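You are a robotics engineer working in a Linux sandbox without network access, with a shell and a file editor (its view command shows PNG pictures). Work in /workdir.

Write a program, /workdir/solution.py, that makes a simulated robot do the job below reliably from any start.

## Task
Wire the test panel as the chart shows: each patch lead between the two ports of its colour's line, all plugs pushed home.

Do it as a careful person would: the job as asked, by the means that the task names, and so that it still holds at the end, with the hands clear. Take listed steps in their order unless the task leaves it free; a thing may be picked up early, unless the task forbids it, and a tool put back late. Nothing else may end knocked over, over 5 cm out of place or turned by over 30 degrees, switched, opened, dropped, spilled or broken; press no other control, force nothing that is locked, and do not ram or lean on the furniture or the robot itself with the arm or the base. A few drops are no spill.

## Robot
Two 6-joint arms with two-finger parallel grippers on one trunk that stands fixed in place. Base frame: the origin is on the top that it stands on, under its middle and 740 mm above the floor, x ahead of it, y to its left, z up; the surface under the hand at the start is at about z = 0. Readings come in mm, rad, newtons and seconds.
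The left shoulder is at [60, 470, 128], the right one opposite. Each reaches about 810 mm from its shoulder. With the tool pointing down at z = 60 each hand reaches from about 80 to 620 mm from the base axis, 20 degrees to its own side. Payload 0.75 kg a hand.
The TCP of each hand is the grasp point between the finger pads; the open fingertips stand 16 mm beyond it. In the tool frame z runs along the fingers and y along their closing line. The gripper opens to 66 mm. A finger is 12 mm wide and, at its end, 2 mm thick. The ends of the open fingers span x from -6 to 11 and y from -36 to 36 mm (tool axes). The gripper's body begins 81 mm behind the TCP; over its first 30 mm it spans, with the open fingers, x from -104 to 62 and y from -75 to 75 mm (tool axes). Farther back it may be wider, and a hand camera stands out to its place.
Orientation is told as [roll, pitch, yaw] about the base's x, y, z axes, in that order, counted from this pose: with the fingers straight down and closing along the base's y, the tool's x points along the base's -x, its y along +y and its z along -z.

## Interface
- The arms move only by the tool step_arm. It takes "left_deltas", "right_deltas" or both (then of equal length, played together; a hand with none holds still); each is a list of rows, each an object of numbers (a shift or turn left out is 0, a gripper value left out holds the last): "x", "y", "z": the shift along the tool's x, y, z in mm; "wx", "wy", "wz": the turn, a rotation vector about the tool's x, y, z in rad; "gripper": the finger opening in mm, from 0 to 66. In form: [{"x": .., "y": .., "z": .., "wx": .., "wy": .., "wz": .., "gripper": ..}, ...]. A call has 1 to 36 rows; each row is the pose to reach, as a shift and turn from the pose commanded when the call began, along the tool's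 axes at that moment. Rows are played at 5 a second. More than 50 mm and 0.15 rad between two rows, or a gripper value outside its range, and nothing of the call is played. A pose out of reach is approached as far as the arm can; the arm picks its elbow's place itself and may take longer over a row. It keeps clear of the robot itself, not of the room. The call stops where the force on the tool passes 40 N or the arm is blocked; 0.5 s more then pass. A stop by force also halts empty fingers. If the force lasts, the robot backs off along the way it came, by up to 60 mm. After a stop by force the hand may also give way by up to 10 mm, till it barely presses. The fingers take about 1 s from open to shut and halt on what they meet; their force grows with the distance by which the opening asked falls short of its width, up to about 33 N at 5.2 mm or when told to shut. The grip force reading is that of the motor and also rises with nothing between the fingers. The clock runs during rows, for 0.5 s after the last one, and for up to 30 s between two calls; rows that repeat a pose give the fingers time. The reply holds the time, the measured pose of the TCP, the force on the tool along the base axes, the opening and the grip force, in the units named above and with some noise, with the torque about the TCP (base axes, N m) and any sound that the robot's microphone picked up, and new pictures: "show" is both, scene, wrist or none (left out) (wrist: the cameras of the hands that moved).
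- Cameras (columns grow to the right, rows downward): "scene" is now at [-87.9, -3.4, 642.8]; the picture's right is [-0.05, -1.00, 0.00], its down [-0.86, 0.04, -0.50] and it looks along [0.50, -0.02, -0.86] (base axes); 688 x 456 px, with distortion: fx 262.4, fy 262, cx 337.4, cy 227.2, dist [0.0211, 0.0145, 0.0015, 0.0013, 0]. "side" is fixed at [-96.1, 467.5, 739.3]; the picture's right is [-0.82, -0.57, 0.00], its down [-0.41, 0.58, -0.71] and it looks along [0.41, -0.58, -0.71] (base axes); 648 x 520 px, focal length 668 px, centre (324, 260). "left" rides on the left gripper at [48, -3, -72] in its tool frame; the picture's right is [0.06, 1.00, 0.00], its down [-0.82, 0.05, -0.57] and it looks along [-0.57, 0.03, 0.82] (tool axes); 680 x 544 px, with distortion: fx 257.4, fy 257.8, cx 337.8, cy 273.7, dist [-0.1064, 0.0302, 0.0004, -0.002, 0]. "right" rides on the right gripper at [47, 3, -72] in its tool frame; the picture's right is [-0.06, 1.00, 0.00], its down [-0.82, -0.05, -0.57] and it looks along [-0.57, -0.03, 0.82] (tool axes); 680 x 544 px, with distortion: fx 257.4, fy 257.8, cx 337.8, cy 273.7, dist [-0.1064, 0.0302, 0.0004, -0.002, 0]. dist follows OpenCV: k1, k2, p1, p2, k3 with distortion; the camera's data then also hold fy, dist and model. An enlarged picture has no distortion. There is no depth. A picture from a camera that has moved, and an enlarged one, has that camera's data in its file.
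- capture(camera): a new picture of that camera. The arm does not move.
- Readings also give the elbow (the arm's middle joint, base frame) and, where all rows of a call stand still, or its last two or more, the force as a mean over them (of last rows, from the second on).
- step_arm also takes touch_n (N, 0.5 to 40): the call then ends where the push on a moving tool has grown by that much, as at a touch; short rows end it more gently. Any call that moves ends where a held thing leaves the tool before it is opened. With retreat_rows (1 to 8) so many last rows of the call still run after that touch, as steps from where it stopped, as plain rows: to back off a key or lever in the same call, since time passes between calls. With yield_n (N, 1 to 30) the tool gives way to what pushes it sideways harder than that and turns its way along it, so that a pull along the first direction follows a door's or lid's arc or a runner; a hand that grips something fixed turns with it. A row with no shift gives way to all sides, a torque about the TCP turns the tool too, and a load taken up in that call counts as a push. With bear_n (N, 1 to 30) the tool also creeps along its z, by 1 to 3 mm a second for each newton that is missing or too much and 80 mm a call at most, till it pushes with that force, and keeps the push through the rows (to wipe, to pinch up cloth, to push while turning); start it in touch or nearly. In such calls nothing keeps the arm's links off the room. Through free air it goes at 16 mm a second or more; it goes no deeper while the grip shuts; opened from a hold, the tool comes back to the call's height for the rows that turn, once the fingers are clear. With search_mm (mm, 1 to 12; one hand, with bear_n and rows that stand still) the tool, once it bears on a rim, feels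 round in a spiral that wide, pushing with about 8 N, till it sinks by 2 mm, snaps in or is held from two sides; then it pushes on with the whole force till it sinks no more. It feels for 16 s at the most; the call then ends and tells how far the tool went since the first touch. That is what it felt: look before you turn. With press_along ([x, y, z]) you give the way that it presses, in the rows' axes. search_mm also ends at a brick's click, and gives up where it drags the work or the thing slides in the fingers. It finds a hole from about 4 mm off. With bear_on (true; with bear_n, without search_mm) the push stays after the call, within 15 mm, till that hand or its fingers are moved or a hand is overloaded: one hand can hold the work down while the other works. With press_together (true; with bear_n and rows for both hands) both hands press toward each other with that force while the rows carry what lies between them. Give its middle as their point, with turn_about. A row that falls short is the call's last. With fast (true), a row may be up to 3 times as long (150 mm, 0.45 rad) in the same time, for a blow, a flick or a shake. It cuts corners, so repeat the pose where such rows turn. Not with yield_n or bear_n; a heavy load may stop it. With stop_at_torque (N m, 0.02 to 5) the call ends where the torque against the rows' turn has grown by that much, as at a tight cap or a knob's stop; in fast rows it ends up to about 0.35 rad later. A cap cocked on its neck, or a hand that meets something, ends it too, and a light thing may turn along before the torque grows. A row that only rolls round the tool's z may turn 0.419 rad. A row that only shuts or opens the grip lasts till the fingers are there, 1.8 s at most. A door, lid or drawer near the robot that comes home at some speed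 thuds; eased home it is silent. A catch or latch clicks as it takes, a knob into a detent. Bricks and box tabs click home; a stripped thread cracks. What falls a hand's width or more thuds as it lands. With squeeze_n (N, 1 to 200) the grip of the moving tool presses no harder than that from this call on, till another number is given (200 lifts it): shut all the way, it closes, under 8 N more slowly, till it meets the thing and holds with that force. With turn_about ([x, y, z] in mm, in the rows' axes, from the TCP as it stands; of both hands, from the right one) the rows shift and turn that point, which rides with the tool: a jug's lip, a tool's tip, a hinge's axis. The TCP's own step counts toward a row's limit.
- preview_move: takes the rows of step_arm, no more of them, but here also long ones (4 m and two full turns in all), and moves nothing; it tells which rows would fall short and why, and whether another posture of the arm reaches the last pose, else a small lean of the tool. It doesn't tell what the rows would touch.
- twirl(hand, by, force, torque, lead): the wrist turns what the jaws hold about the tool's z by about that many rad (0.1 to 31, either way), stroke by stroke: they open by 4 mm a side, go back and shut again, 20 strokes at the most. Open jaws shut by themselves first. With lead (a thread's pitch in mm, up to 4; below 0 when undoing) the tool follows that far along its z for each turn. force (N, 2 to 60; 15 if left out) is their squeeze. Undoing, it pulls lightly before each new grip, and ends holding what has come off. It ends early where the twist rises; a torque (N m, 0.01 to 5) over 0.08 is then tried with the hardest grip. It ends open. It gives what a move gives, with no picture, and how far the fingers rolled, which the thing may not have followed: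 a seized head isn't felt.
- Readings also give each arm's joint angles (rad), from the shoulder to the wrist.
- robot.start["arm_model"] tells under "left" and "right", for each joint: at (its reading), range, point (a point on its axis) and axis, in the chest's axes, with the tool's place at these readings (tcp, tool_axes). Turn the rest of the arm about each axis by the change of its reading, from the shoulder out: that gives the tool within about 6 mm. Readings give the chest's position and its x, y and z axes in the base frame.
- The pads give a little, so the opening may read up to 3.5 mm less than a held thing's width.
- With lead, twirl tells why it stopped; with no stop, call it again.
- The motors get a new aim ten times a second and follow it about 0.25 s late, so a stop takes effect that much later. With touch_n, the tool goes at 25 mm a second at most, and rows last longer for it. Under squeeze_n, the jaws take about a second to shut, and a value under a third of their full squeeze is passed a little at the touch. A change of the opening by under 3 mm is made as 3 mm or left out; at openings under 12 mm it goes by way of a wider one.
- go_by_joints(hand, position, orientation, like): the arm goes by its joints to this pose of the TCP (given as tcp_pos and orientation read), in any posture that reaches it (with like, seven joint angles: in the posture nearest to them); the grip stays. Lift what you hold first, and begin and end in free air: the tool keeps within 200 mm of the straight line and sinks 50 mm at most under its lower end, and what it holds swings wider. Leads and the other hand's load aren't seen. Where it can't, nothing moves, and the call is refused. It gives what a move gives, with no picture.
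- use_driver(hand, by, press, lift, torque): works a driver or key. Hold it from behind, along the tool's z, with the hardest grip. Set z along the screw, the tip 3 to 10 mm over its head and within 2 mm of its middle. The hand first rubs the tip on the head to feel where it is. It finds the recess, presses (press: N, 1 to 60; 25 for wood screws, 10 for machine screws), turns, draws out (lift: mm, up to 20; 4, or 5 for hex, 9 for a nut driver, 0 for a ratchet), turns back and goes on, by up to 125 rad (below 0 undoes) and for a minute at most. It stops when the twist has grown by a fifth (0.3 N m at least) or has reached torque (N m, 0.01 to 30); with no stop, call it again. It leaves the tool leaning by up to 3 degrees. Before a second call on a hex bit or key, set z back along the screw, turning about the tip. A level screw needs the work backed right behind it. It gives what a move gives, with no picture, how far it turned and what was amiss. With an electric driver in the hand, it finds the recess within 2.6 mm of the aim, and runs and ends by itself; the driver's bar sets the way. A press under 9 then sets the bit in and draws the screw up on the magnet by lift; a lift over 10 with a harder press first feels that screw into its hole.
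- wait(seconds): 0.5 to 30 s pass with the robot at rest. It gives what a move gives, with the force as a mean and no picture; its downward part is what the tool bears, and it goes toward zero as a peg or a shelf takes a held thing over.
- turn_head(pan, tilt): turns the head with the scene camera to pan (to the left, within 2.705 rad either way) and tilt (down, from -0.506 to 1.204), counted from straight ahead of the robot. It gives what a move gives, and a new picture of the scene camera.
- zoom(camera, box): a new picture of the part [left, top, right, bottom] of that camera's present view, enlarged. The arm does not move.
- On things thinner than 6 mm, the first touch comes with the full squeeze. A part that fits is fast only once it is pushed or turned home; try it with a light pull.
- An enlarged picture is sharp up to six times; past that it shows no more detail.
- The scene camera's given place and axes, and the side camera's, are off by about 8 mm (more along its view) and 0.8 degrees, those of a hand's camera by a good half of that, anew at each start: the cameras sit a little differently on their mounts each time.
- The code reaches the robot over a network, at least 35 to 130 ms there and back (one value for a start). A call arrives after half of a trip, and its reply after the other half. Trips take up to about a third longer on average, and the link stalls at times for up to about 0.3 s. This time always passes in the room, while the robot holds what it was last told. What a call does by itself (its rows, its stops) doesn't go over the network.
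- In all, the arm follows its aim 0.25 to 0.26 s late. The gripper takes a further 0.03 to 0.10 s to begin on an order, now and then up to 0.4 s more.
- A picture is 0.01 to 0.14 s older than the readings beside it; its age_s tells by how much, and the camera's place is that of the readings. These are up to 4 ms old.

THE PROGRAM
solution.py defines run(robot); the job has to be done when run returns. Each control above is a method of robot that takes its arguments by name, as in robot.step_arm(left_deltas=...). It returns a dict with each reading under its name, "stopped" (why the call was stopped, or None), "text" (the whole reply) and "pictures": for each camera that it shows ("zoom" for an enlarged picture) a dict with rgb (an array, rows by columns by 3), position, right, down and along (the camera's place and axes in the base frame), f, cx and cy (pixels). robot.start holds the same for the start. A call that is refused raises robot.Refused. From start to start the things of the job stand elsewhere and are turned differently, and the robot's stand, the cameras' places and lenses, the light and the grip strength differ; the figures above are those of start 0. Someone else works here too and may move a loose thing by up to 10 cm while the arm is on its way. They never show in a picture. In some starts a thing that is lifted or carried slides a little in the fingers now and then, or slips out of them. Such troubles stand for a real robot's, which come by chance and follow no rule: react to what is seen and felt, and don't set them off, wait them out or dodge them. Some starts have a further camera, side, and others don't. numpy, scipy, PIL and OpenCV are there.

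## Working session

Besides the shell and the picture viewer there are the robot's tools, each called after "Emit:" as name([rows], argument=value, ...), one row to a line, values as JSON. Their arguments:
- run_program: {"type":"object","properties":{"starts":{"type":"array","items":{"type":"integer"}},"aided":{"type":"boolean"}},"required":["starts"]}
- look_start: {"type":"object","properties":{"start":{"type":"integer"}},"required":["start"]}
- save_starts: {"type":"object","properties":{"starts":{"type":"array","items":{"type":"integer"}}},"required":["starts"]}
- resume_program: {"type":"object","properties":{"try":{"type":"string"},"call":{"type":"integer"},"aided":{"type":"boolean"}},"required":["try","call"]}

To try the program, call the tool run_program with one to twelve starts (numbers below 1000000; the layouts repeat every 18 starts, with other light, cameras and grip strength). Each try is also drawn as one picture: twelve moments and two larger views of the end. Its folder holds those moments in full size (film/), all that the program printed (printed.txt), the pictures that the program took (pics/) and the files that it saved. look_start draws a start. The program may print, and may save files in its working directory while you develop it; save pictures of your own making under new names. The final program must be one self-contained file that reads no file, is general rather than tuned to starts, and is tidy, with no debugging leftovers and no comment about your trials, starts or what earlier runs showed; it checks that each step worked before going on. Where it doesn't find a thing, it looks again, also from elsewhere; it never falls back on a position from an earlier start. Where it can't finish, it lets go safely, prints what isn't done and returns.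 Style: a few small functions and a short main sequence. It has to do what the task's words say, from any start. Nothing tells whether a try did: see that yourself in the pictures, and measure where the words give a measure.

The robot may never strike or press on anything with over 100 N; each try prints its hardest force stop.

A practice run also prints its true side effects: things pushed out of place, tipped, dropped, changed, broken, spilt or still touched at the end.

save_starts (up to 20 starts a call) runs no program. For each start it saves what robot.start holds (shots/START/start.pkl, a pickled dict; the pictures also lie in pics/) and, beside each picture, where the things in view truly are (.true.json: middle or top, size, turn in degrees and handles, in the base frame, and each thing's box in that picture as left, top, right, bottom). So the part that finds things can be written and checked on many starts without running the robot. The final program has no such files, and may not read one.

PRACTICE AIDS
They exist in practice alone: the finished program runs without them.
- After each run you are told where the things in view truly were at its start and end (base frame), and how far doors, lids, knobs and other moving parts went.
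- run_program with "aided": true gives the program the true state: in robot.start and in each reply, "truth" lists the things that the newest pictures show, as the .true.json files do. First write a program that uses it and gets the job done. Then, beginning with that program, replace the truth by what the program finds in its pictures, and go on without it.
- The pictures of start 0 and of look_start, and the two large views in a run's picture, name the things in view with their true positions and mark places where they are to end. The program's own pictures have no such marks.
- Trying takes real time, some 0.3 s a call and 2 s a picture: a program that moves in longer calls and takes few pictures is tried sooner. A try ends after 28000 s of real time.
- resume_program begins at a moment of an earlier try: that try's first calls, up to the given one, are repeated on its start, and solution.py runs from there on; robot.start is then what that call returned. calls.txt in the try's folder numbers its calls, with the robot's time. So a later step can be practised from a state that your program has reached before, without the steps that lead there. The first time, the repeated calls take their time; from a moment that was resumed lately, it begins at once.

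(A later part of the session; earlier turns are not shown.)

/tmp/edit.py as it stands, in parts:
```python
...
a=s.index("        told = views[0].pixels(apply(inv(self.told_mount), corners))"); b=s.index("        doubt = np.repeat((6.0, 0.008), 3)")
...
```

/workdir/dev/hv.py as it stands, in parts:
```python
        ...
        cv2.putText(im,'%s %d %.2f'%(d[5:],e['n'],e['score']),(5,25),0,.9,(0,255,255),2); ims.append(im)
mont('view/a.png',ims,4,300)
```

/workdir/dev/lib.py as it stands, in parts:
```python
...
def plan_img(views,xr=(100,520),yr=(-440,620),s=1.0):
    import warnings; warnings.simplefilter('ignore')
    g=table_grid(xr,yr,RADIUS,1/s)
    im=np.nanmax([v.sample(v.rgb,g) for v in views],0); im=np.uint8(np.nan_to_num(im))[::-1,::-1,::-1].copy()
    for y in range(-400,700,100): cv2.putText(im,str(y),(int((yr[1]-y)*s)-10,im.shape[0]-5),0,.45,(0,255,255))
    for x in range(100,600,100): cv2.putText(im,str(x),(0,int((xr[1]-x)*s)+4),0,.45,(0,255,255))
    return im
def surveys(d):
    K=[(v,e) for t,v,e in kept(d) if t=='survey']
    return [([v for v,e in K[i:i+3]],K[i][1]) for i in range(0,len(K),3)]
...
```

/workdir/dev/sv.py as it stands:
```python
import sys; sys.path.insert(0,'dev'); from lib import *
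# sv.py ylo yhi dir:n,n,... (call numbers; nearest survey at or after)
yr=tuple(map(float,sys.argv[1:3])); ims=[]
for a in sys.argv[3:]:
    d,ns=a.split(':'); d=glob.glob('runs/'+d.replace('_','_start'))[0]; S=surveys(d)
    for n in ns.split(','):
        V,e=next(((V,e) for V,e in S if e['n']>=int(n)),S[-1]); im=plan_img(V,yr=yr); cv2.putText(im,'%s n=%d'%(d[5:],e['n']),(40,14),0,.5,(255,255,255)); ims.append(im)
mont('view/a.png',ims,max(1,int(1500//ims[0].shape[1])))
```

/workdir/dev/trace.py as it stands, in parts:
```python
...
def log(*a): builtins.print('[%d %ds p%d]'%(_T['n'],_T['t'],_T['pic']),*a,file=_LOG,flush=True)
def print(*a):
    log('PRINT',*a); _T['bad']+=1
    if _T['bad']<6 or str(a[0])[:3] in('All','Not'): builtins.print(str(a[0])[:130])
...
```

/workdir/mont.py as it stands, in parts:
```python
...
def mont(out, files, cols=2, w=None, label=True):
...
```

Emit:
run_program(starts=[54,56,57,58,60,61,64,67])

```text
start 54: the program ran to its end; ended at 929 s after 766 calls; force stops 1, the hardest at 40 N; side effects: none; picture: runs/021_start54/film.png
truly, at the start (base frame, mm): red patch lead middle [216.0, -22.0, 4.0]; red panel plug middle [316.0, -25.0, 6.0], turned -101.0 degrees; red panel plug middle [301.0, -69.0, 7.0], turned -106.0 degrees; yellow patch lead middle [141.0, 160.0, 3.0]; yellow panel plug middle [237.0, 188.0, 7.0], turned -88.0 degrees; yellow panel plug middle [239.0, 139.0, 7.0], turned -89.0 degrees; green patch lead middle [218.0, 36.0, 4.0]; green panel plug middle [313.0, 68.0, 6.0], turned -82.0 degrees; green panel plug middle [315.0, 24.0, 7.0], turned -86.0 degrees; blue patch lead middle [314.0, -284.0, 3.0]; blue panel plug middle [413.0, -282.0, 7.0], turned -103.0 degrees;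 blue panel plug middle [403.0, -329.0, 7.0], turned -103.0 degrees; white patch lead middle [231.0, 120.0, 3.0]; white panel plug middle [326.0, 150.0, 7.0], turned -87.0 degrees; white panel plug middle [329.0, 102.0, 7.0], turned -86.0 degrees; black patch lead middle [224.0, -145.0, 3.0]
truly, at the end (base frame, mm): red patch lead middle [280.0, 196.0, 20.0]; red panel plug middle [372.0, 226.0, 42.0], turned -89.0 degrees; red panel plug middle [372.0, 180.0, 42.0], turned -89.0 degrees; yellow patch lead middle [301.0, 89.0, 31.0]; yellow panel plug middle [376.0, 0.0, 42.0], turned -89.0 degrees; yellow panel plug middle [373.0, 136.0, 42.0], turned -89.0 degrees; green patch lead middle [297.0, -140.0, 26.0]; green panel plug middle [377.0, -44.0, 42.0], turned -89.0 degrees; green panel plug middle [381.0, -224.0, 42.0], turned -89.0 degrees; blue patch lead middle [286.0, -160.0, 25.0]; blue panel plug middle [380.0, -180.0, 42.0], turned 91.0 degrees; blue panel plug middle [379.0, -134.0, 42.0], turned 91.0 degrees; white patch lead middle [289.0, -24.0, 21.0]; white panel plug middle [375.0, 46.0, 42.0], turned -89.0 degrees; white panel plug middle [378.0, -90.0, 42.0], turned -89.0 degrees; black patch lead middle [290.0, 173.0, 26.0]
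wire: the yellow plug is no longer where it was seen
All twelve plugs are home.

start 56: the program ran to its end; ended at 968 s after 802 calls; force stops 0; side effects: none; picture: runs/021_start56/film.png
truly, at the start (base frame, mm): red patch lead middle [261.0, -4.0, 3.0]; red panel plug middle [358.0, 19.0, 7.0], turned -91.0 degrees; red panel plug middle [357.0, -29.0, 7.0], turned -91.0 degrees; yellow patch lead middle [217.0, 148.0, 4.0]; yellow panel plug middle [311.0, 181.0, 6.0], turned -84.0 degrees; yellow panel plug middle [316.0, 133.0, 6.0], turned -84.0 degrees; green patch lead middle [293.0, 82.0, 3.0]; green panel plug middle [391.0, 99.0, 7.0], turned -94.0 degrees; green panel plug middle [388.0, 51.0, 7.0], turned -94.0 degrees; blue patch lead middle [203.0, -215.0, 3.0]; blue panel plug middle [290.0, -165.0, 7.0], turned -74.0 degrees; blue panel plug middle [303.0, -211.0, 7.0], turned -74.0 degrees; white patch lead middle [292.0, 179.0, 3.0]; white panel plug middle [384.0, 216.0, 7.0], turned -81.0 degrees; white panel plug middle [391.0, 169.0, 7.0], turned -81.0 degrees; black patch lead middle [237.0, -89.0, 3.0]
truly, at the end (base frame, mm): red patch lead middle [341.0, 218.0, 21.0]; red panel plug middle [434.0, 244.0, 42.0], turned -91.0 degrees; red panel plug middle [433.0, 198.0, 42.0], turned -91.0 degrees; yellow patch lead middle [357.0, 89.0, 28.0]; yellow panel plug middle [432.0, 154.0, 42.0], turned 89.0 degrees; yellow panel plug middle [429.0, 19.0, 42.0], turned 88.0 degrees; green patch lead middle [342.0, -115.0, 26.0]; green panel plug middle [428.0, -26.0, 42.0], turned -91.0 degrees; green panel plug middle [423.0, -205.0, 42.0], turned -92.0 degrees; blue patch lead middle [331.0, -138.0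, 22.0]; blue panel plug middle [425.0, -115.0, 42.0], turned -91.0 degrees; blue panel plug middle [424.0, -161.0, 42.0], turned -91.0 degrees; white patch lead middle [347.0, 19.0, 23.0]; white panel plug middle [430.0, 65.0, 42.0], turned -91.0 degrees; white panel plug middle [426.0, -71.0, 42.0], turned -92.0 degrees; black patch lead middle [349.0, 198.0, 27.0]
wire: the left hand shut on 0.0 mm, which is not a plug's body
All twelve plugs are home.

start 57: the program ran to its end; ended at 1032 s after 870 calls; force stops 3, the hardest at 42 N; side effects: none; picture: runs/021_start57/film.png
truly, at the start (base frame, mm): red patch lead middle [223.0, 27.0, 4.0]; red panel plug middle [322.0, 12.0, 7.0], turned -113.0 degrees; red panel plug middle [303.0, -32.0, 7.0], turned -113.0 degrees; yellow patch lead middle [233.0, 307.0, 3.0]; yellow panel plug middle [329.0, 331.0, 7.0], turned -90.0 degrees; yellow panel plug middle [329.0, 283.0, 7.0], turned -90.0 degrees; green patch lead middle [217.0, 66.0, 3.0]; green panel plug middle [308.0, 104.0, 7.0], turned -81.0 degrees; green panel plug middle [316.0, 57.0, 7.0], turned -82.0 degrees; blue patch lead middle [211.0, -167.0, 3.0]; blue panel plug middle [310.0, -158.0, 7.0], turned -99.0 degrees; blue panel plug middle [303.0, -205.0, 7.0], turned -99.0 degrees; white patch lead middle [201.0, 204.0, 3.0]; white panel plug middle [299.0, 193.0, 7.0], turned -110.0 degrees; white panel plug middle [283.0, 148.0, 7.0], turned -110.0 degrees; black patch lead middle [230.0, -103.0, 3.0]
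truly, at the end (base frame, mm): red patch lead middle [283.0, 222.0, 19.0]; red panel plug middle [375.0, 243.0, 42.0], turned -90.0 degrees; red panel plug middle [376.0, 197.0, 42.0], turned -89.0 degrees; yellow patch lead middle [287.0, 84.0, 22.0]; yellow panel plug middle [376.0, 153.0, 42.0], turned -89.0 degrees; yellow panel plug middle [377.0, 17.0, 42.0], turned -90.0 degrees; green patch lead middle [299.0, -115.0, 39.0]; green panel plug middle [378.0, -27.0, 42.0], turned -90.0 degrees; green panel plug middle [379.0, -207.0, 42.0], turned 90.0 degrees; blue patch lead middle [285.0, -143.0, 23.0]; blue panel plug middle [379.0, -117.0, 42.0], turned -90.0 degrees; blue panel plug middle [379.0, -163.0, 42.0], turned -89.0 degrees; white patch lead middle [289.0, -8.0, 23.0]; white panel plug middle [377.0, 63.0, 42.0], turned -89.0 degrees; white panel plug middle [378.0, -73.0, 42.0], turned -90.0 degrees; black patch lead middle [292.0, 196.0, 25.0]
wire: the left hand was stopped: out of reach
wire: the left hand was stopped: out of reach
All twelve plugs are home.

start 58: the program ran to its end; ended at 916 s after 772 calls; force stops 1, the hardest at 46 N; side effects: none; picture: runs/021_start58/film.png
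truly, at the start (base frame, mm): red patch lead middle [206.0, -30.0, 3.0]; red panel plug middle [306.0, -35.0, 7.0], turned -107.0 degrees; red panel plug middle [292.0, -81.0, 7.0], turned -107.0 degrees; yellow patch lead middle [201.0, 261.0, 3.0]; yellow panel plug middle [298.0, 281.0, 7.0], turned -92.0 degrees; yellow panel plug middle [297.0, 233.0, 7.0], turned -92.0 degrees; green patch lead middle [224.0, 65.0, 3.0]; green panel plug middle [323.0, 58.0, 7.0], turned -108.0 degrees; green panel plug middle [308.0, 13.0, 7.0], turned -108.0 degrees; blue patch lead middle [247.0, -291.0, 3.0]; blue panel plug middle [332.0, -240.0, 7.0], turned -73.0 degrees; blue panel plug middle [346.0, -286.0, 7.0], turned -73.0 degrees; white patch lead middle [203.0, 176.0, 3.0]; white panel plug middle [302.0, 176.0, 7.0], turned -104.0 degrees; white panel plug middle [291.0, 130.0, 7.0], turned -104.0 degrees; black patch lead middle [189.0, -163.0, 3.0]
truly, at the end (base frame, mm): red patch lead middle [296.0, 170.0, 20.0]; red panel plug middle [388.0, 193.0, 42.0], turned -90.0 degrees; red panel plug middle [388.0, 147.0, 42.0], turned -90.0 degrees; yellow patch lead middle [299.0, 34.0, 22.0]; yellow panel plug middle [388.0, 103.0, 42.0], turned -90.0 degrees; yellow panel plug middle [388.0, -33.0, 42.0], turned -90.0 degrees; green patch lead middle [305.0, -169.0, 27.0]; green panel plug middle [388.0, -77.0, 42.0], turned -90.0 degrees; green panel plug middle [388.0, -257.0, 42.0], turned -90.0 degrees; blue patch lead middle [294.0, -192.0, 22.0]; blue panel plug middle [388.0, -167.0, 42.0], turned -90.0 degrees; blue panel plug middle [388.0, -213.0, 42.0], turned -90.0 degrees; white patch lead middle [299.0, -57.0, 22.0]; white panel plug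 middle [388.0, 13.0, 42.0], turned -90.0 degrees; white panel plug middle [388.0, -123.0, 42.0], turned -90.0 degrees; black patch lead middle [305.0, 147.0, 26.0]
All twelve plugs are home.

start 60: the program ran to its end; ended at 952 s after 748 calls; force stops 0; side effects: none; picture: runs/021_start60/film.png
truly, at the start (base frame, mm): red patch lead middle [278.0, 63.0, 3.0]; red panel plug middle [377.0, 73.0, 7.0], turned -98.0 degrees; red panel plug middle [370.0, 26.0, 7.0], turned -98.0 degrees; yellow patch lead middle [274.0, 370.0, 3.0]; yellow panel plug middle [370.0, 345.0, 7.0], turned -119.0 degrees; yellow panel plug middle [347.0, 303.0, 7.0], turned -119.0 degrees; green patch lead middle [262.0, 163.0, 3.0]; green panel plug middle [361.0, 166.0, 7.0], turned -102.0 degrees; green panel plug middle [351.0, 119.0, 7.0], turned -102.0 degrees; blue patch lead middle [282.0, -167.0, 3.0]; blue panel plug middle [378.0, -138.0, 7.0], turned -88.0 degrees; blue panel plug middle [380.0, -186.0, 7.0], turned -88.0 degrees; white patch lead middle [286.0, 232.0, 3.0]; white panel plug middle [381.0, 261.0, 7.0], turned -87.0 degrees; white panel plug middle [384.0, 213.0, 7.0], turned -87.0 degrees; black patch lead middle [233.0, -21.0, 3.0]
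truly, at the end (base frame, mm): red patch lead middle [345.0, 263.0, 20.0]; red panel plug middle [437.0, 293.0, 42.0], turned -90.0 degrees; red panel plug middle [437.0, 247.0, 42.0], turned -90.0 degrees; yellow patch lead middle [349.0, 137.0, 21.0]; yellow panel plug middle [437.0, 203.0, 42.0], turned -90.0 degrees; yellow panel plug middle [438.0, 67.0, 42.0], turned -90.0 degrees; green patch lead middle [355.0, -69.0, 26.0]; green panel plug middle [438.0, 23.0, 42.0], turned -89.0 degrees; green panel plug middle [439.0, -157.0, 42.0], turned -90.0 degrees; blue patch lead middle [345.0, -94.0, 22.0]; blue panel plug middle [438.0, -67.0, 42.0], turned -90.0 degrees; blue panel plug middle [439.0, -113.0, 42.0], turned -90.0 degrees; white patch lead middle [349.0, 43.0, 22.0]; white panel plug middle [438.0, 113.0, 42.0], turned -90.0 degrees; white panel plug middle [438.0, -23.0, 42.0], turned -90.0 degrees; black patch lead middle [354.0, 246.0, 25.0]
All twelve plugs are home.

start 61: the program ran to its end; ended at 952 s after 795 calls; force stops 2, the hardest at 40 N; side effects: none; picture: runs/021_start61/film.png
truly, at the start (base frame, mm): red patch lead middle [233.0, -29.0, 5.0]; red panel plug middle [336.0, -40.0, 7.0], turned -111.0 degrees; red panel plug middle [313.0, -83.0, 6.0], turned -109.0 degrees; yellow patch lead middle [218.0, 215.0, 3.0]; yellow panel plug middle [310.0, 251.0, 7.0], turned -82.0 degrees; yellow panel plug middle [317.0, 204.0, 7.0], turned -82.0 degrees; green patch lead middle [244.0, -11.0, 4.0]; green panel plug middle [316.0, 56.0, 6.0], turned -62.0 degrees; green panel plug middle [341.0, 15.0, 6.0], turned -59.0 degrees; blue patch lead middle [177.0, -256.0, 3.0]; blue panel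 plug middle [268.0, -215.0, 7.0], turned -80.0 degrees; blue panel plug middle [276.0, -262.0, 7.0], turned -80.0 degrees; white patch lead middle [199.0, 119.0, 3.0]; white panel plug middle [294.0, 148.0, 7.0], turned -87.0 degrees; white panel plug middle [296.0, 101.0, 7.0], turned -86.0 degrees; black patch lead middle [206.0, -137.0, 3.0]
truly, at the end (base frame, mm): red patch lead middle [296.0, 170.0, 20.0]; red panel plug middle [388.0, 193.0, 42.0], turned -90.0 degrees; red panel plug middle [388.0, 147.0, 42.0], turned -90.0 degrees; yellow patch lead middle [299.0, 34.0, 23.0]; yellow panel plug middle [388.0, 103.0, 42.0], turned -90.0 degrees; yellow panel plug middle [388.0, -33.0, 42.0], turned -90.0 degrees; green patch lead middle [303.0, -165.0, 39.0]; green panel plug middle [388.0, -77.0, 42.0], turned -90.0 degrees; green panel plug middle [388.0, -257.0, 42.0], turned -91.0 degrees; blue patch lead middle [301.0, -178.0, 32.0]; blue panel plug middle [388.0, -167.0, 42.0], turned -90.0 degrees; blue panel plug middle [388.0, -213.0, 42.0], turned -90.0 degrees; white patch lead middle [298.0, -57.0, 29.0]; white panel plug middle [388.0, 13.0, 42.0], turned -90.0 degrees; white panel plug middle [388.0, -123.0, 42.0], turned -90.0 degrees; black patch lead middle [305.0, 147.0, 25.0]
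All twelve plugs are home.

start 64: the program ran to its end; ended at 998 s after 839 calls; force stops 0; side effects: none; picture: runs/021_start64/film.png
truly, at the start (base frame, mm): red patch lead middle [286.0, -78.0, 3.0]; red panel plug middle [380.0, -46.0, 7.0], turned -85.0 degrees; red panel plug middle [384.0, -93.0, 7.0], turned -85.0 degrees; yellow patch lead middle [234.0, 283.0, 3.0]; yellow panel plug middle [327.0, 248.0, 7.0], turned -124.0 degrees; yellow panel plug middle [300.0, 208.0, 7.0], turned -124.0 degrees; green patch lead middle [288.0, 15.0, 3.0]; green panel plug middle [373.0, 67.0, 7.0], turned -72.0 degrees; green panel plug middle [387.0, 21.0, 7.0], turned -72.0 degrees; blue patch lead middle [240.0, -236.0, 3.0]; blue panel plug middle [335.0, -206.0, 7.0], turned -86.0 degrees; blue panel plug middle [338.0, -254.0, 7.0], turned -86.0 degrees; white patch lead middle [281.0, 136.0, 3.0]; white panel plug middle [374.0, 170.0, 7.0], turned -84.0 degrees; white panel plug middle [379.0, 123.0, 7.0], turned -84.0 degrees; black patch lead middle [294.0, -150.0, 3.0]
truly, at the end (base frame, mm): red patch lead middle [343.0, 173.0, 20.0]; red panel plug middle [436.0, 197.0, 42.0], turned -92.0 degrees; red panel plug middle [435.0, 151.0, 42.0], turned -91.0 degrees; yellow patch lead middle [342.0, 40.0, 22.0]; yellow panel plug middle [433.0, 107.0, 42.0], turned -91.0 degrees; yellow panel plug middle [430.0, -29.0, 42.0], turned -92.0 degrees; green patch lead middle [343.0, -162.0, 27.0]; green panel plug middle [429.0, -73.0, 42.0], turned -91.0 degrees; green panel plug middle [424.0, -253.0, 42.0], turned -92.0 degrees; blue patch lead middle [332.0, -182.0, 22.0]; blue panel plug middle [426.0, -163.0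, 42.0], turned -92.0 degrees; blue panel plug middle [425.0, -209.0, 42.0], turned -92.0 degrees; white patch lead middle [340.0, -50.0, 22.0]; white panel plug middle [431.0, 17.0, 42.0], turned -91.0 degrees; white panel plug middle [427.0, -119.0, 42.0], turned -92.0 degrees; black patch lead middle [351.0, 152.0, 26.0]
All twelve plugs are home.

start 67: the program ran to its end; ended at 962 s after 756 calls; force stops 0; side effects: none; picture: runs/021_start67/film.png
truly, at the start (base frame, mm): red patch lead middle [291.0, -55.0, 3.0]; red panel plug middle [388.0, -35.0, 7.0], turned -92.0 degrees; red panel plug middle [387.0, -83.0, 7.0], turned -92.0 degrees; yellow patch lead middle [293.0, 315.0, 3.0]; yellow panel plug middle [390.0, 295.0, 7.0], turned -115.0 degrees; yellow panel plug middle [370.0, 252.0, 7.0], turned -115.0 degrees; green patch lead middle [293.0, 31.0, 3.0]; green panel plug middle [388.0, 60.0, 7.0], turned -87.0 degrees; green panel plug middle [390.0, 12.0, 7.0], turned -87.0 degrees; blue patch lead middle [260.0, -279.0, 3.0]; blue panel plug middle [350.0, -237.0, 7.0], turned -79.0 degrees; blue panel plug middle [359.0, -284.0, 7.0], turned -79.0 degrees; white patch lead middle [255.0, 132.0, 3.0]; white panel plug middle [351.0, 155.0, 7.0], turned -91.0 degrees; white panel plug middle [351.0, 107.0, 7.0], turned -91.0 degrees; black patch lead middle [235.0, -174.0, 3.0]
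truly, at the end (base frame, mm): red patch lead middle [330.0, 188.0, 20.0]; red panel plug middle [423.0, 215.0, 42.0], turned -90.0 degrees; red panel plug middle [422.0, 169.0, 42.0], turned -90.0 degrees; yellow patch lead middle [333.0, 58.0, 22.0]; yellow panel plug middle [422.0, 125.0, 42.0], turned -90.0 degrees; yellow panel plug middle [422.0, -10.0, 42.0], turned -90.0 degrees; green patch lead middle [337.0, -146.0, 27.0]; green panel plug middle [421.0, -55.0, 42.0], turned -90.0 degrees; green panel plug middle [420.0, -234.0, 42.0], turned -91.0 degrees; blue patch lead middle [327.0, -170.0, 22.0]; blue panel plug middle [421.0, -145.0, 42.0], turned -90.0 degrees; blue panel plug middle [421.0, -191.0, 42.0], turned -90.0 degrees; white patch lead middle [333.0, -34.0, 22.0]; white panel plug middle [422.0, 35.0, 42.0], turned -90.0 degrees; white panel plug middle [421.0, -100.0, 42.0], turned -91.0 degrees; black patch lead middle [340.0, 169.0, 26.0]
All twelve plugs are home.
```

```bash
cd /workdir && cat > dev/tri.sh <<'E'
#!/bin/bash
# triage of a run number
for d in /workdir/runs/$1_start*; do echo "--- ${d##*/} $(tail -1 $d/log.txt | cut -c1-70) takes $(grep -c ' take ' $d/log.txt)"; grep -E "!!|PRINT|DRAG|hand survey|push False|BADHOLD|UNSEATED|RESEAT|Traceback" $d/log.txt | grep -v "All twelve" | cut -c1-${2:-150}; grep -E "^\S+ \S+ \S+ (seated|UNSEATED)" $d/log.txt | tail -1 | cut -d' ' -f4- | awk '{g=0;s=1;for(i=2;i<=NF;i++){split($i,a,/[:\/]/); if(a[2]>g)g=a[2]; if(a[3]<s)s=a[3]} print "    final",$1,NF-1,"max gap",g,"min score",s}'; done
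E
chmod +x dev/tri.sh; dev/tri.sh 021; cat > dev/fin.py <<'E'
import sys; sys.path.insert(0,'dev'); from lib import *
ims=[]
for d in sorted(glob.glob('runs/%s_start*'%sys.argv[1])):
    try: V,e=surveys(d)[-1]
    except Exception: continue
    x,y=e['middle'][:2]; im=plan_img(V,xr=(x-190,x+90),yr=(y-300,y+340),s=1.1); cv2.putText(im,d[5:],(40,14),0,.5,(255,255,255)); ims.append(im[:305,:700])
mont('view/a.png',ims,2)
E
python3 dev/fin.py 021
```

```text
--- 021_start54 [766 925s p286] END real 995 cpu 78 MB 465 takes 17
[438 547s p163] PRINT wire: the yellow plug is no longer where it was seen
[496 614s p186]   DRAG left [335.7 -26.5  16.9] [-73.4  -1.8   0. ]
[623 773s p230]    !! stopped in row 1 (left hand): the force on the tool passed its limit at 40 N (the readings are from after the stop); the command
    final seated 12 max gap 0.9 min score 0.45
--- 021_start56 [802 964s p298] END real 815 cpu 79 MB 466 takes 18
[421 521s p158] PRINT wire: the left hand shut on 0.0 mm, which is not a plug's body
[608 755s p226]    push False 0:1.0 0:0.1 0:-0.7 0:-0.7 3:-0.7 6:-0.7 9:-0.7 12:-0.7 -2:0.2 [-2.  -2.4  0.2]
    final seated 12 max gap 0.9 min score 0.44
--- 021_start57 [870 1028s p312] END real 1009 cpu 84 MB 468 takes 17
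[429 540s p158]    !! stopped in row 1 (left hand): the force on the tool passed its limit at 40 N (the readings are from after the stop); the command
[530 658s p193]    !! stopped in row 1 (left hand): the force on the tool passed its limit at 40 N (the readings are from after the stop); the command
[581 715s p211]    !! stopped in row 1 (left hand): the force on the tool passed its limit at 42 N (the readings are from after the stop); the command
[630 771s p229] PRINT wire: the left hand was stopped: out of reach
[642 784s p237] PRINT wire: the left hand was stopped: out of reach
[693 842s p255]    push False 0:-1.2 0:-1.6 3:-4.0 3:-4.8 3:-5.3 6:-8.3 6:-9.1 6:-9.3 9:-10.3 9:-10.6 12:-11.3 12:-11.4 15:-11.4 18:-11.5 21:-11.8 -2:
[723 873s p262]    push False 0:0.0 0:-1.4 0:-2.3 0:-2.3 3:-3.8 3:-4.1 6:-7.4 6:-8.2 6:-8.4 9:-9.3 9:-9.6 12:-10.2 15:-11.7 15:-11.7 18:-11.8 21:-12.0
[751 903s p269]    push False 0:-0.7 0:-2.0 0:-2.3 3:-3.8 3:-4.1 6:-7.2 6:-8.3 6:-8.7 9:-9.2 12:-9.7 15:-11.9 15:-11.9 18:-12.0 21:-12.3 -2:-11.8 [ -0
[781 935s p276]    push False 0:-0.4 0:-2.3 0:-2.4 3:-2.4 6:-5.2 6:-8.2 6:-9.4 6:-9.6 9:-10.4 9:-10.8 12:-11.5 12:-11.5 15:-11.6 18:-11.6 21:-12.9 21:
[814 970s p287] UNSEATED 1:0.9/0.50 2:0.8/0.50 3:0.7/0.48 4:2.3/0.46 5:0.5/0.47 6:0.4/0.49 7:0.8/0.46 8:0.7/0.51 9:0.9/0.47 10:1.0/0.47 11:0.7/0.49
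    final seated 12 max gap 1.9 min score 0.45
--- 021_start58 [772 912s p281] END real 785 cpu 74 MB 461 takes 17
[569 692s p207]    !! stopped in row 1 (left hand): the force on the tool passed its limit at 46 N (the readings are from after the stop); the command
    final seated 12 max gap 0.7 min score 0.43
--- 021_start60 [748 947s p274] END real 739 cpu 72 MB 460 takes 16
    final seated 12 max gap 0.8 min score 0.42
--- 021_start61 [795 948s p288] END real 797 cpu 77 MB 465 takes 17
[322 410s p122]    push False 0:1.6 3:-0.5 3:-0.4 6:-0.5 9:-0.3 12:-0.1 -2:1.6 [ 1.6 -2.3  1.6]
[647 787s p232]    !! stopped in row 1 (left hand): the force on the tool passed its limit at 40 N (the readings are from after the stop); the command
[698 843s p250]    !! stopped in row 1 (left hand): the force on the tool passed its limit at 40 N (the readings are from after the stop); the command
    final seated 12 max gap 0.8 min score 0.43
--- 021_start64 [839 994s p301] END real 833 cpu 79 MB 468 takes 18
[346 440s p128]    push False 0:-0.4 0:-0.8 3:-1.0 6:-1.0 9:-1.1 12:-1.1 -2:0.8 [ 2.3 -3.   0.8]
[438 543s p160]    push False 0:1.5 0:0.8 0:0.2 3:0.1 6:-0.0 9:-0.0 12:-0.0 -2:1.3 [ 1.5 -1.9  1.3]
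    final seated 12 max gap 1.0 min score 0.43
--- 021_start67 [756 957s p273] END real 766 cpu 73 MB 461 takes 16
    final seated 12 max gap 0.9 min score 0.44
```

View /workdir/view/a.png

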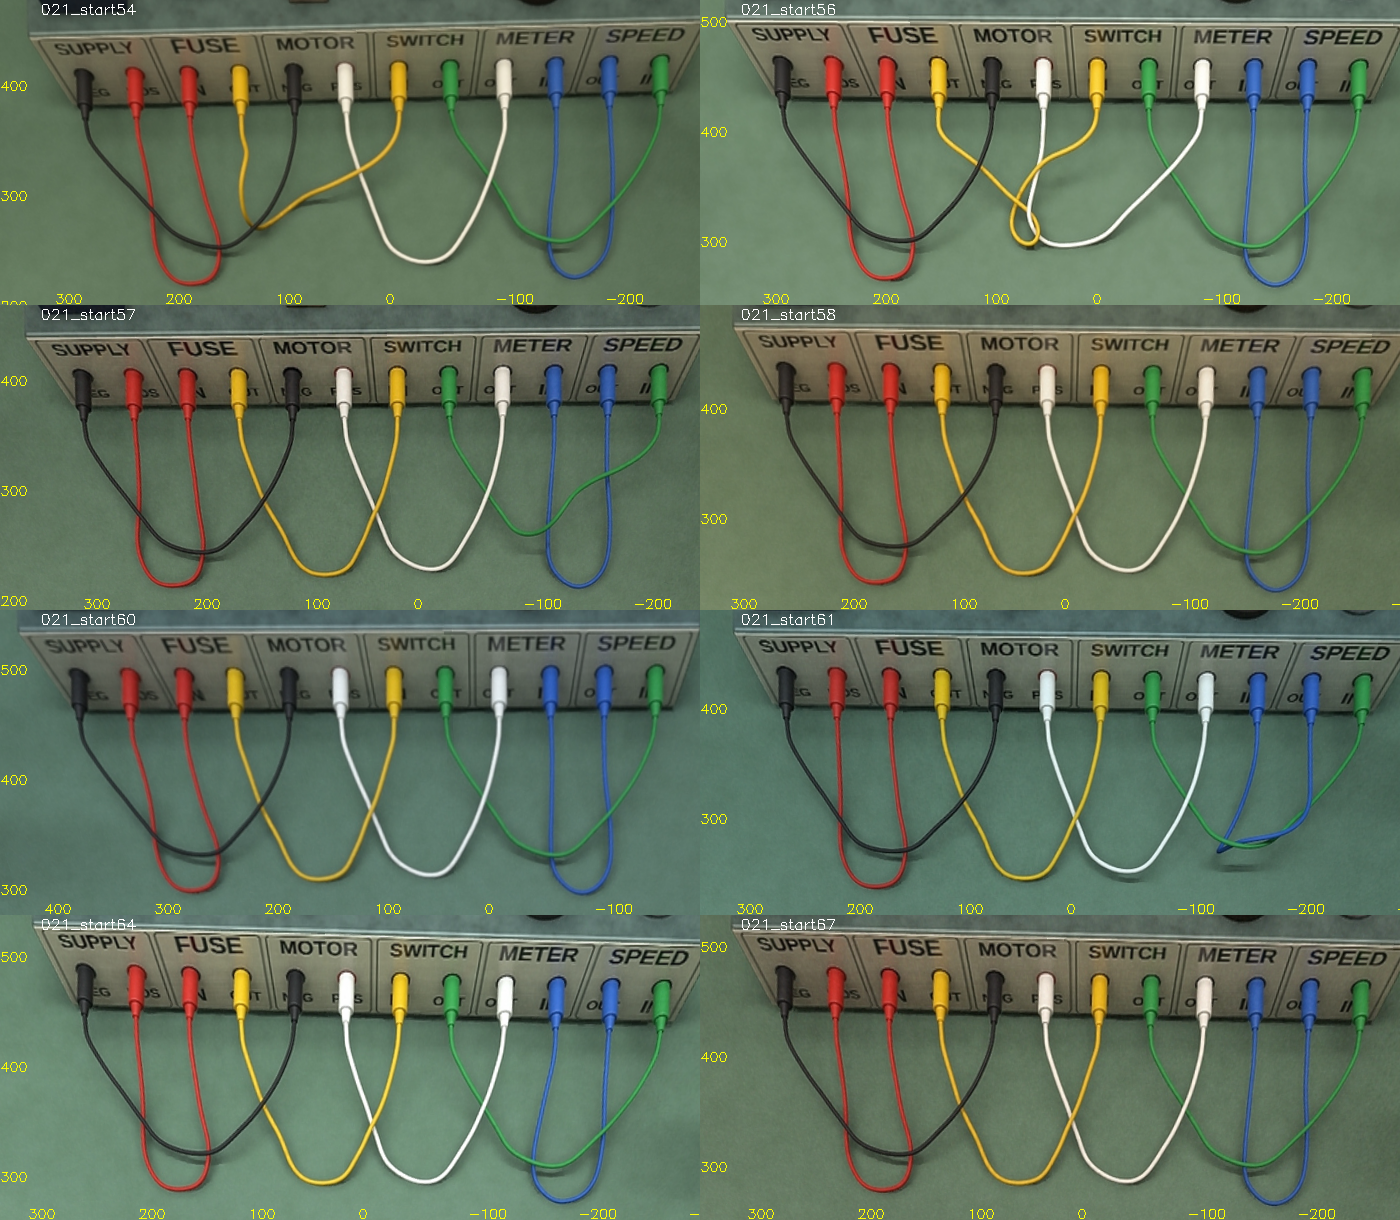

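```bash
cd /workdir && sed -n '/^\[6[12][0-9] /,/^\[814/p' runs/021_start57/log.txt | grep -v "seated\|follow" | cut -c1-260 | head -70; sed -n '626,630p' runs/021_start57/calls.txt
```

```text
[613 751s p220]    push True 0:0.8 0:-1.3 0:-1.4 3:-1.6 6:-6.9 6:-8.4 6:-9.1 9:-10.0 9:-10.2 12:-13.5* 12:-14.4 12:-14.4 -2:-14.4 [  0.1  -0.9 -14.4]
[624 760s p227] == WIRE red []
[624 760s p227] == WIRE black [4, 0]
[624 760s p227]   seen black(252,522,2|0.93) black(296,539,-18|0.88) black(179,594,164|0.64)
[624 760s p227]   take left black(252,522,2|0.93) [20.  0.  0.] -2.0
[626 766s p228]     locate False 13 [0. 0. 0. 0. 0. 0.]
[626 766s p228]    sight black(252,522,1|0.94) moved 0.2
[628 768s p229]     locate False 0 [0. 0. 0. 0. 0. 0.]
[628 768s p229]    sight black(252,522,1|0.90) moved 0.1
[630 771s p229] PRINT wire: the left hand was stopped: out of reach
[639 776s p236] == WIRE black [4, 0]
[639 776s p236]   seen black(252,522,3|0.91) black(296,539,-18|0.88) black(179,594,163|0.64)
[639 776s p236]   take left black(252,522,3|0.91) [28.  0.  0.] -7.0
[641 782s p237]     locate False 18 [0. 0. 0. 0. 0. 0.]
[641 782s p237]    sight black(252,522,1|0.94) moved 0.4
[642 784s p237] PRINT wire: the left hand was stopped: out of reach
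[651 789s p244] == WIRE black [4, 0]
[651 789s p244]   seen black(252,522,3|0.92) black(296,539,-17|0.88) black(180,594,162|0.65)
[651 789s p244]   take left black(252,522,3|0.92) [10.  0.  0.] 2.0
[653 794s p245]     locate False 0 [0. 0. 0. 0. 0. 0.]
[653 794s p245]    sight black(252,522,1|0.96) moved 0.1
[655 796s p246]     locate False 0 [0. 0. 0. 0. 0. 0.]
[655 796s p246]    sight black(252,522,2|0.92) moved 0.1
[661 806s p246]    width 11.5 [ 2.9  0.  11.1]
[662 806s p247]    held [ 2.8  0.3 11.3] pitch -11.1 score 0.49 tip moved [-0.   0.3  0.7]
[665 814s p248]   line up 4 0 (0, 0)
[668 815s p250]    held [ 2.4  0.3 11.4] pitch -9.7 score 0.46 tip moved [-0.5 -0.  -0.6]
[673 819s p253]    held [ 2.6  0.3 10.8] pitch -9.8 score 0.46 tip moved [-0.   0.  -0.8]
[677 822s p255]    tip [0.2 0.1 1.2]
[693 842s p255]    push False 0:-1.2 0:-1.6 3:-4.0 3:-4.8 3:-5.3 6:-8.3 6:-9.1 6:-9.3 9:-10.3 9:-10.6 12:-11.3 12:-11.4 15:-11.4 18:-11.5 21:-11.8 -2:-11.4 [ -0.5   0.  -11.4]
[694 845s p255]   line up 4 0 (0, 0)
[697 846s p257]    held [ 2.6  0.1 11.1] pitch -10.1 score 0.46 tip moved [ 0.  -0.2  0. ]
[702 850s p260]    held [ 3.2  0.2 10.2] pitch -11.6 score 0.47 tip moved [ 0.7  0.  -0.2]
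[706 853s p262]    tip [-2.  -0.8  1.9]
[723 873s p262]    push False 0:0.0 0:-1.4 0:-2.3 0:-2.3 3:-3.8 3:-4.1 6:-7.4 6:-8.2 6:-8.4 9:-9.3 9:-9.6 12:-10.2 15:-11.7 15:-11.7 18:-11.8 21:-12.0 -2:-11.6 [ -0.1  -0.1 -11.6]
[724 876s p262]   line up 4 0 (0, 1.2)
[727 878s p264]    held [ 2.7  0.1 11. ] pitch -10.3 score 0.48 tip moved [-0.3 -0.1  0.1]
[732 881s p267]    held [ 3.2  0.1 10. ] pitch -11.6 score 0.46 tip moved [ 0.5  0.  -0.3]
[736 885s p269]    tip [0.9 0.9 2.1]
[751 903s p269]    push False 0:-0.7 0:-2.0 0:-2.3 3:-3.8 3:-4.1 6:-7.2 6:-8.3 6:-8.7 9:-9.2 12:-9.7 15:-11.9 15:-11.9 18:-12.0 21:-12.3 -2:-11.8 [ -0.1  -0.  -11.8]
[752 906s p269]   line up 4 0 (0, -1.2)
[755 907s p271]    held [3.4 0.1 9.3] pitch -11.1 score 0.47 tip moved [ 0.4  0.  -1.2]
[760 911s p274]    held [ 2.2  0.1 11.9] pitch -9.4 score 0.44 tip moved [-1.1  0.   1.2]
[764 914s p276]    tip [-0.9 -1.   1.9]
[781 935s p276]    push False 0:-0.4 0:-2.3 0:-2.4 3:-2.4 6:-5.2 6:-8.2 6:-9.4 6:-9.6 9:-10.4 9:-10.8 12:-11.5 12:-11.5 15:-11.6 18:-11.6 21:-12.9 21:-13.1 -2:-12.4 [ -0.3  -0.5 -12.4]
[782 938s p276]   line up 4 0 (1.2, 0)
[785 939s p278]    held [3.6 0.1 9.5] pitch -12.7 score 0.46 tip moved [ 1.6  0.  -0.8]
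[790 943s p281]    held [3.3 0.1 9.8] pitch -12.7 score 0.49 tip moved [-0.2  0.   0.2]
[794 946s p283]    tip [ 2.1 -0.   2.1]
[807 962s p283]    push True 0:0.3 0:0.3 3:-0.3 6:-3.2 6:-6.5 6:-7.5 6:-7.9 9:-8.4 12:-9.0 15:-10.6 15:-12.5* 15:-12.7 -2:-12.2 [ -0.3   0.1 -12.2]
[814 970s p287] UNSEATED 1:0.9/0.50 2:0.8/0.50 3:0.7/0.48 4:2.3/0.46 5:0.5/0.47 6:0.4/0.49 7:0.8/0.46 8:0.7/0.51 9:0.9/0.47 10:1.0/0.47 11:0.7/0.49
626 767.0 s capture
627 768.9 s step_arm
628 769.0 s capture
629 770.8 s step_arm
630 771.5 s step_arm
```

```bash
cd /workdir && cat > dev/t8.py <<'E'
import re,glob,sys,collections,numpy as np
R=collections.defaultdict(list)
for f in sorted(glob.glob('runs/0%s*/log.txt'%sys.argv[1])):
    for l in open(f):
        m=re.search(r'take (\w+) .*\) \[ *(-?\d+)\..*\] (-?[\d.]+)',l)
        if m: g=(int(m[2]),float(m[3]))
        m=re.search(r'line up (\d+)',l)
        if m: port=int(m[1])
        if 'push True' in l:
            s=re.findall(r'(-?\d+):(-?[\d.]+)(\*?)',l); R[g].append((float(s[-2][1]),int(next(a for a,b,c in s if c)),port,f[5:16]))
for g,v in sorted(R.items()):
    d=np.array([x[0] for x in v]); print(g,len(v),'depth %.1f..%.1f'%(d.min(),d.max()),'snap N',collections.Counter(x[1] for x in v).most_common(),[x for x in v if x[0]>-13.4])
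E
python3 dev/t8.py '[12][1-9]'; ls runs/021_start57/film; python3 dev/sv.py 100 620 021_57:100,624 021_61:100,600 021_58:100,600
```

```text
(10, -2.0) 3 depth -14.7..-13.8 snap N [(15, 3)] []
(10, 2.0) 1 depth -12.7..-12.7 snap N [(15, 1)] [(-12.7, 15, 4, '021_start57')]
(20, -7.0) 1 depth -14.9..-14.9 snap N [(15, 1)] []
(20, -2.0) 196 depth -16.9..-12.0 snap N [(15, 95), (12, 77), (18, 16), (9, 8)] [(-13.0, 12, 1, '021_start54'), (-13.2, 15, 4, '021_start58'), (-12.0, 18, 0, '021_start61')]
(20, 2.0) 2 depth -14.9..-14.5 snap N [(12, 1), (18, 1)] []
(28, -2.0) 8 depth -17.6..-14.2 snap N [(12, 4), (15, 3), (21, 1)] []
(38, -2.0) 2 depth -15.7..-14.7 snap N [(12, 1), (15, 1)] []
(38, 2.0) 1 depth -15.7..-15.7 snap N [(15, 1)] []
00_0s.png
01_34s.png
02_78s.png
03_121s.png
04_172s.png
05_237s.png
06_363s.png
07_503s.png
08_657s.png
09_769s.png
10_900s.png
11_1032s.png
```

View /workdir/view/a.png

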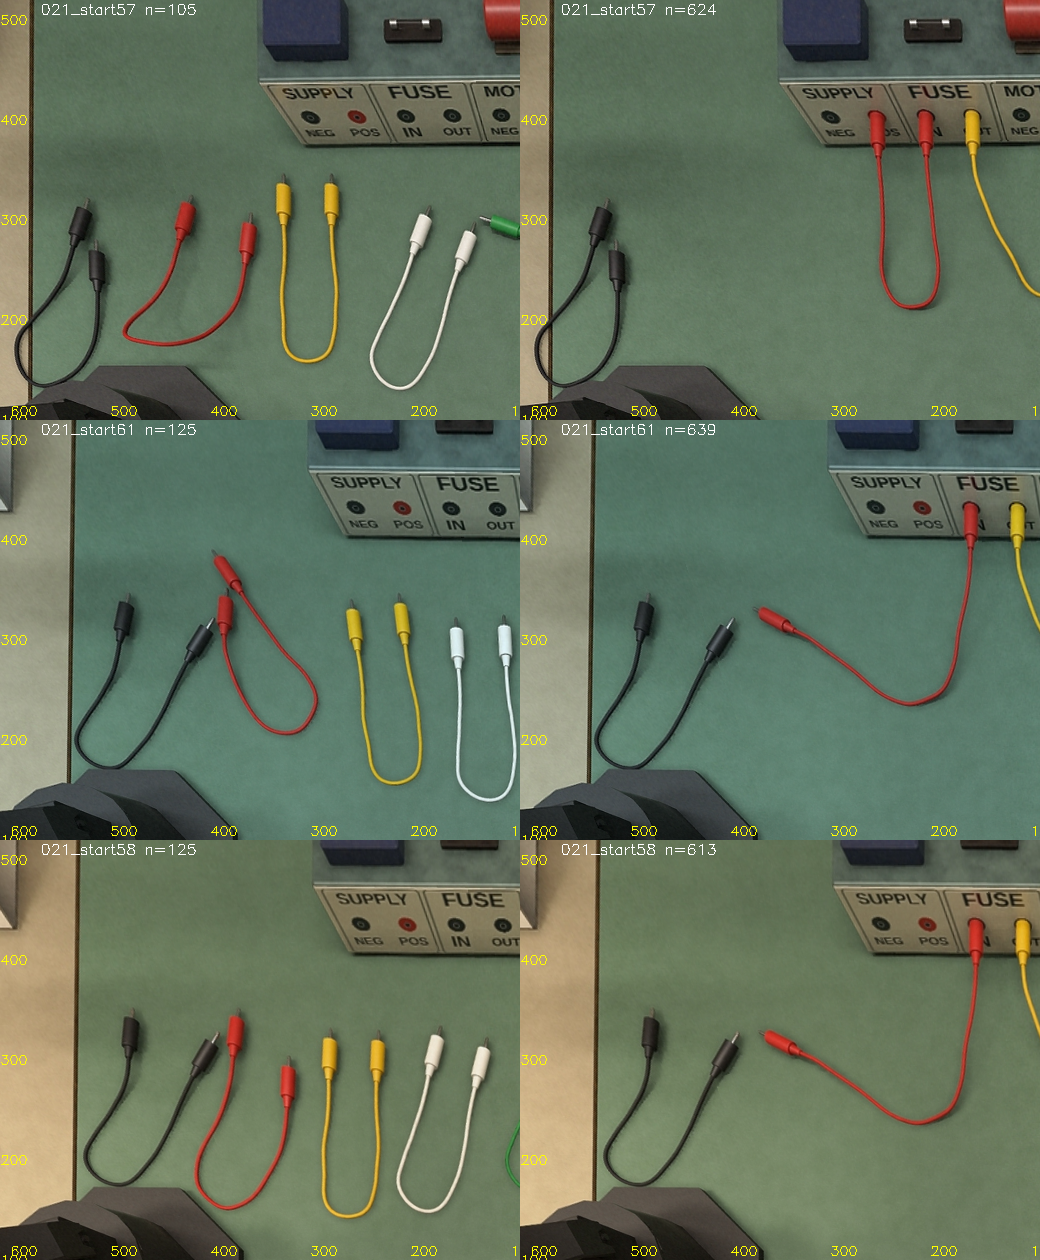

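```bash
cd /workdir && python3 -c "
import cv2; im=cv2.imread('runs/021_start57/film/10_900s.png'); print(im.shape); cv2.imwrite('view/a.png',cv2.resize(im,None,fx=1.6,fy=1.6,interpolation=cv2.INTER_CUBIC))"; ls runs/021_start57/pics | tr '\n' ' ' | tail -c 900
```

```text
(400, 640, 3)
left.png 843_left.json 843_left.png 844_zoom.json 844_zoom.png 846_left.json 846_left.png 848_left.json 848_left.png 866_zoom.json 866_zoom.png 867_zoom.json 867_zoom.png 868_zoom.json 868_zoom.png 869_zoom.json 869_zoom.png 870_zoom.json 870_zoom.png 871_zoom.json 871_zoom.png 872_zoom.json 872_zoom.png 874_left.json 874_left.png 876_left.json 876_left.png 883_zoom.json 883_zoom.png 885_left.json 885_left.png 889_left.json 889_left.png 890_zoom.json 890_zoom.png 892_left.json 892_left.png 894_left.json 894_left.png 895_zoom.json 895_zoom.png 897_left.json 897_left.png 899_left.json 899_left.png 916_zoom.json 916_zoom.png 917_zoom.json 917_zoom.png 918_zoom.json 918_zoom.png 919_zoom.json 919_zoom.png 920_zoom.json 920_zoom.png 921_zoom.json 921_zoom.png 922_zoom.json 922_zoom.png 923_zoom.json 923_zoom.png 924_zoom.json 924_zoom.png 925_zoom.json 925_zoom.png 926_zoom.json 926_zoom.png 
```

View /workdir/view/a.png

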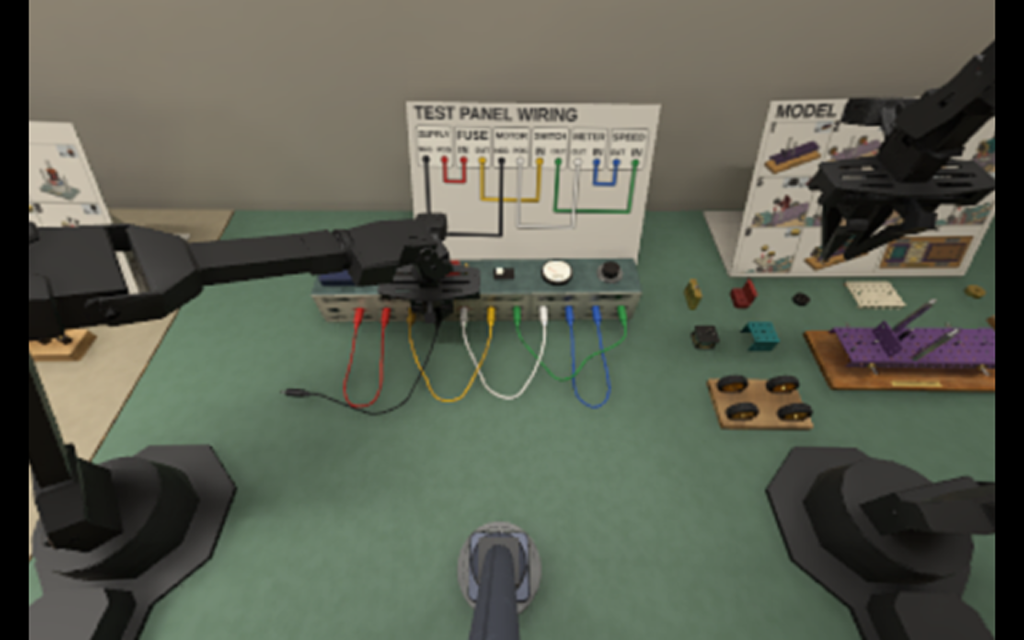

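```bash
cd /workdir && sed -n '/^\[43[0-9] /,/^\[53[0-9]/p' runs/021_start54/log.txt | grep -v "seated\|follow\|held\|tip\|locate" | cut -c1-150 | head -24; echo; sed -n '/^\[4[01][0-9] /,/^\[50[0-9]/p' runs/021_start56/log.txt | grep -v "seated\|follow\|held\|tip\|locate" | cut -c1-150 | head -24; python3 dev/sv.py -200 300 021_54:430,440,490,500 021_56:410,422,440,480
```

```text
[436 539s p162] == WIRE white []
[436 539s p162] == WIRE yellow [6, 3]
[436 539s p162]   seen yellow(243,177,75|0.98) yellow(364,-16,-13|0.91)
[436 539s p162]   take left yellow(364,-16,-13|0.91) [38.  0.  0.] -7.0
[438 547s p163] PRINT wire: the yellow plug is no longer where it was seen
[446 554s p169] == WIRE yellow [6, 3]
[446 554s p169]   seen yellow(243,177,75|0.98) yellow(364,-16,-14|0.91)
[446 554s p169]   take left yellow(243,177,75|0.98) [20.  0.  0.] -2.0
[448 561s p170]    sight yellow(244,178,76|0.96) moved 0.5
[450 563s p171]    sight yellow(244,178,76|0.96) moved 0.2
[456 572s p171]    width 11.5 [-2.1  0.  13.7]
[460 579s p173]   line up 6 0 (0, 0)
[487 605s p180]    push True 0:-0.2 0:-2.2 0:-2.9 0:-2.9 3:-4.9 3:-5.4 6:-8.3 6:-9.1 6:-9.5 9:-9.9 12:-10.8 12:-11.1 15:-14.9* 15:-14.9 -2:-15.0 [ -0.
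[496 614s p186] == WIRE yellow [3]
[496 614s p186]   seen yellow(363,-24,5|0.91)
[496 614s p186]   DRAG left [335.7 -26.5  16.9] [-73.4  -1.8   0. ]
[512 642s p192] == WIRE yellow [3]
[512 642s p192]   seen yellow(317,-61,-21|0.99)
[512 642s p192]   take left yellow(317,-61,-21|0.99) [20.  0.  0.] -2.0
[514 650s p193]    sight yellow(318,-62,-22|0.97) moved 0.9
[516 651s p194]    sight yellow(317,-62,-23|0.97) moved 0.2
[522 661s p194]    width 11.5 [-2.3  0.  14. ]
[526 667s p196]   line up 3 0 (0, 0)

[404 498s p150]    push True 0:-0.4 0:-0.8 3:-0.8 6:-3.4 6:-6.6 6:-8.1 6:-8.6 9:-8.7 12:-9.2 15:-10.6 15:-13.6* 15:-13.7 -2:-13.8 [  0.1   0.2 -13.8]
[413 506s p156] == WIRE white []
[413 506s p156] == WIRE yellow [6, 3]
[413 506s p156]   seen yellow(319,59,69|0.91)
[413 506s p156]   take left yellow(319,59,69|0.91) [20.  0.  0.] 2.0
[415 513s p157]    sight yellow(318,58,68|0.98) moved 1.9
[417 515s p158]    sight yellow(317,58,68|0.98) moved 0.1
[421 521s p158] PRINT wire: the left hand shut on 0.0 mm, which is not a plug's body
[430 530s p164] == WIRE yellow [6, 3]
[430 530s p164]   seen yellow(338,43,15|0.98) yellow(300,79,85|0.94)
[430 530s p164]   take left yellow(300,79,85|0.94) [20.  0.  0.] -2.0
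[432 538s p165]    sight yellow(300,80,86|0.96) moved 0.9
[434 540s p166]    sight yellow(300,80,86|0.96) moved 0.3
[440 549s p166]    width 11.5 [-2.6 -0.  13.8]
[440 549s p166]   lay left yellow(301,162,57|0.00)
[452 563s p172] == WIRE yellow [6, 3]
[452 563s p172]   seen yellow(356,67,-1|0.99) yellow(299,150,86|0.95)
[452 563s p172]   take left yellow(356,67,-1|0.99) [20.  0.  0.] -2.0
[454 570s p173]    sight yellow(356,66,-1|0.97) moved 0.4
[456 571s p174]    sight yellow(357,67,-1|0.97) moved 0.3
[462 581s p174]    width 11.5 [-0.7  0.  13.9]
[466 586s p176]   line up 6 0 (0, 0)
[492 611s p183]    push True 0:-1.4 0:-2.1 3:-3.0 3:-4.3 3:-4.9 6:-7.4 6:-8.6 6:-9.0 9:-9.4 12:-10.1 12:-10.3 15:-14.3* 15:-14.8 -2:-14.9 [ -0.4  -0.5
[501 619s p189] == WIRE yellow [3]
```

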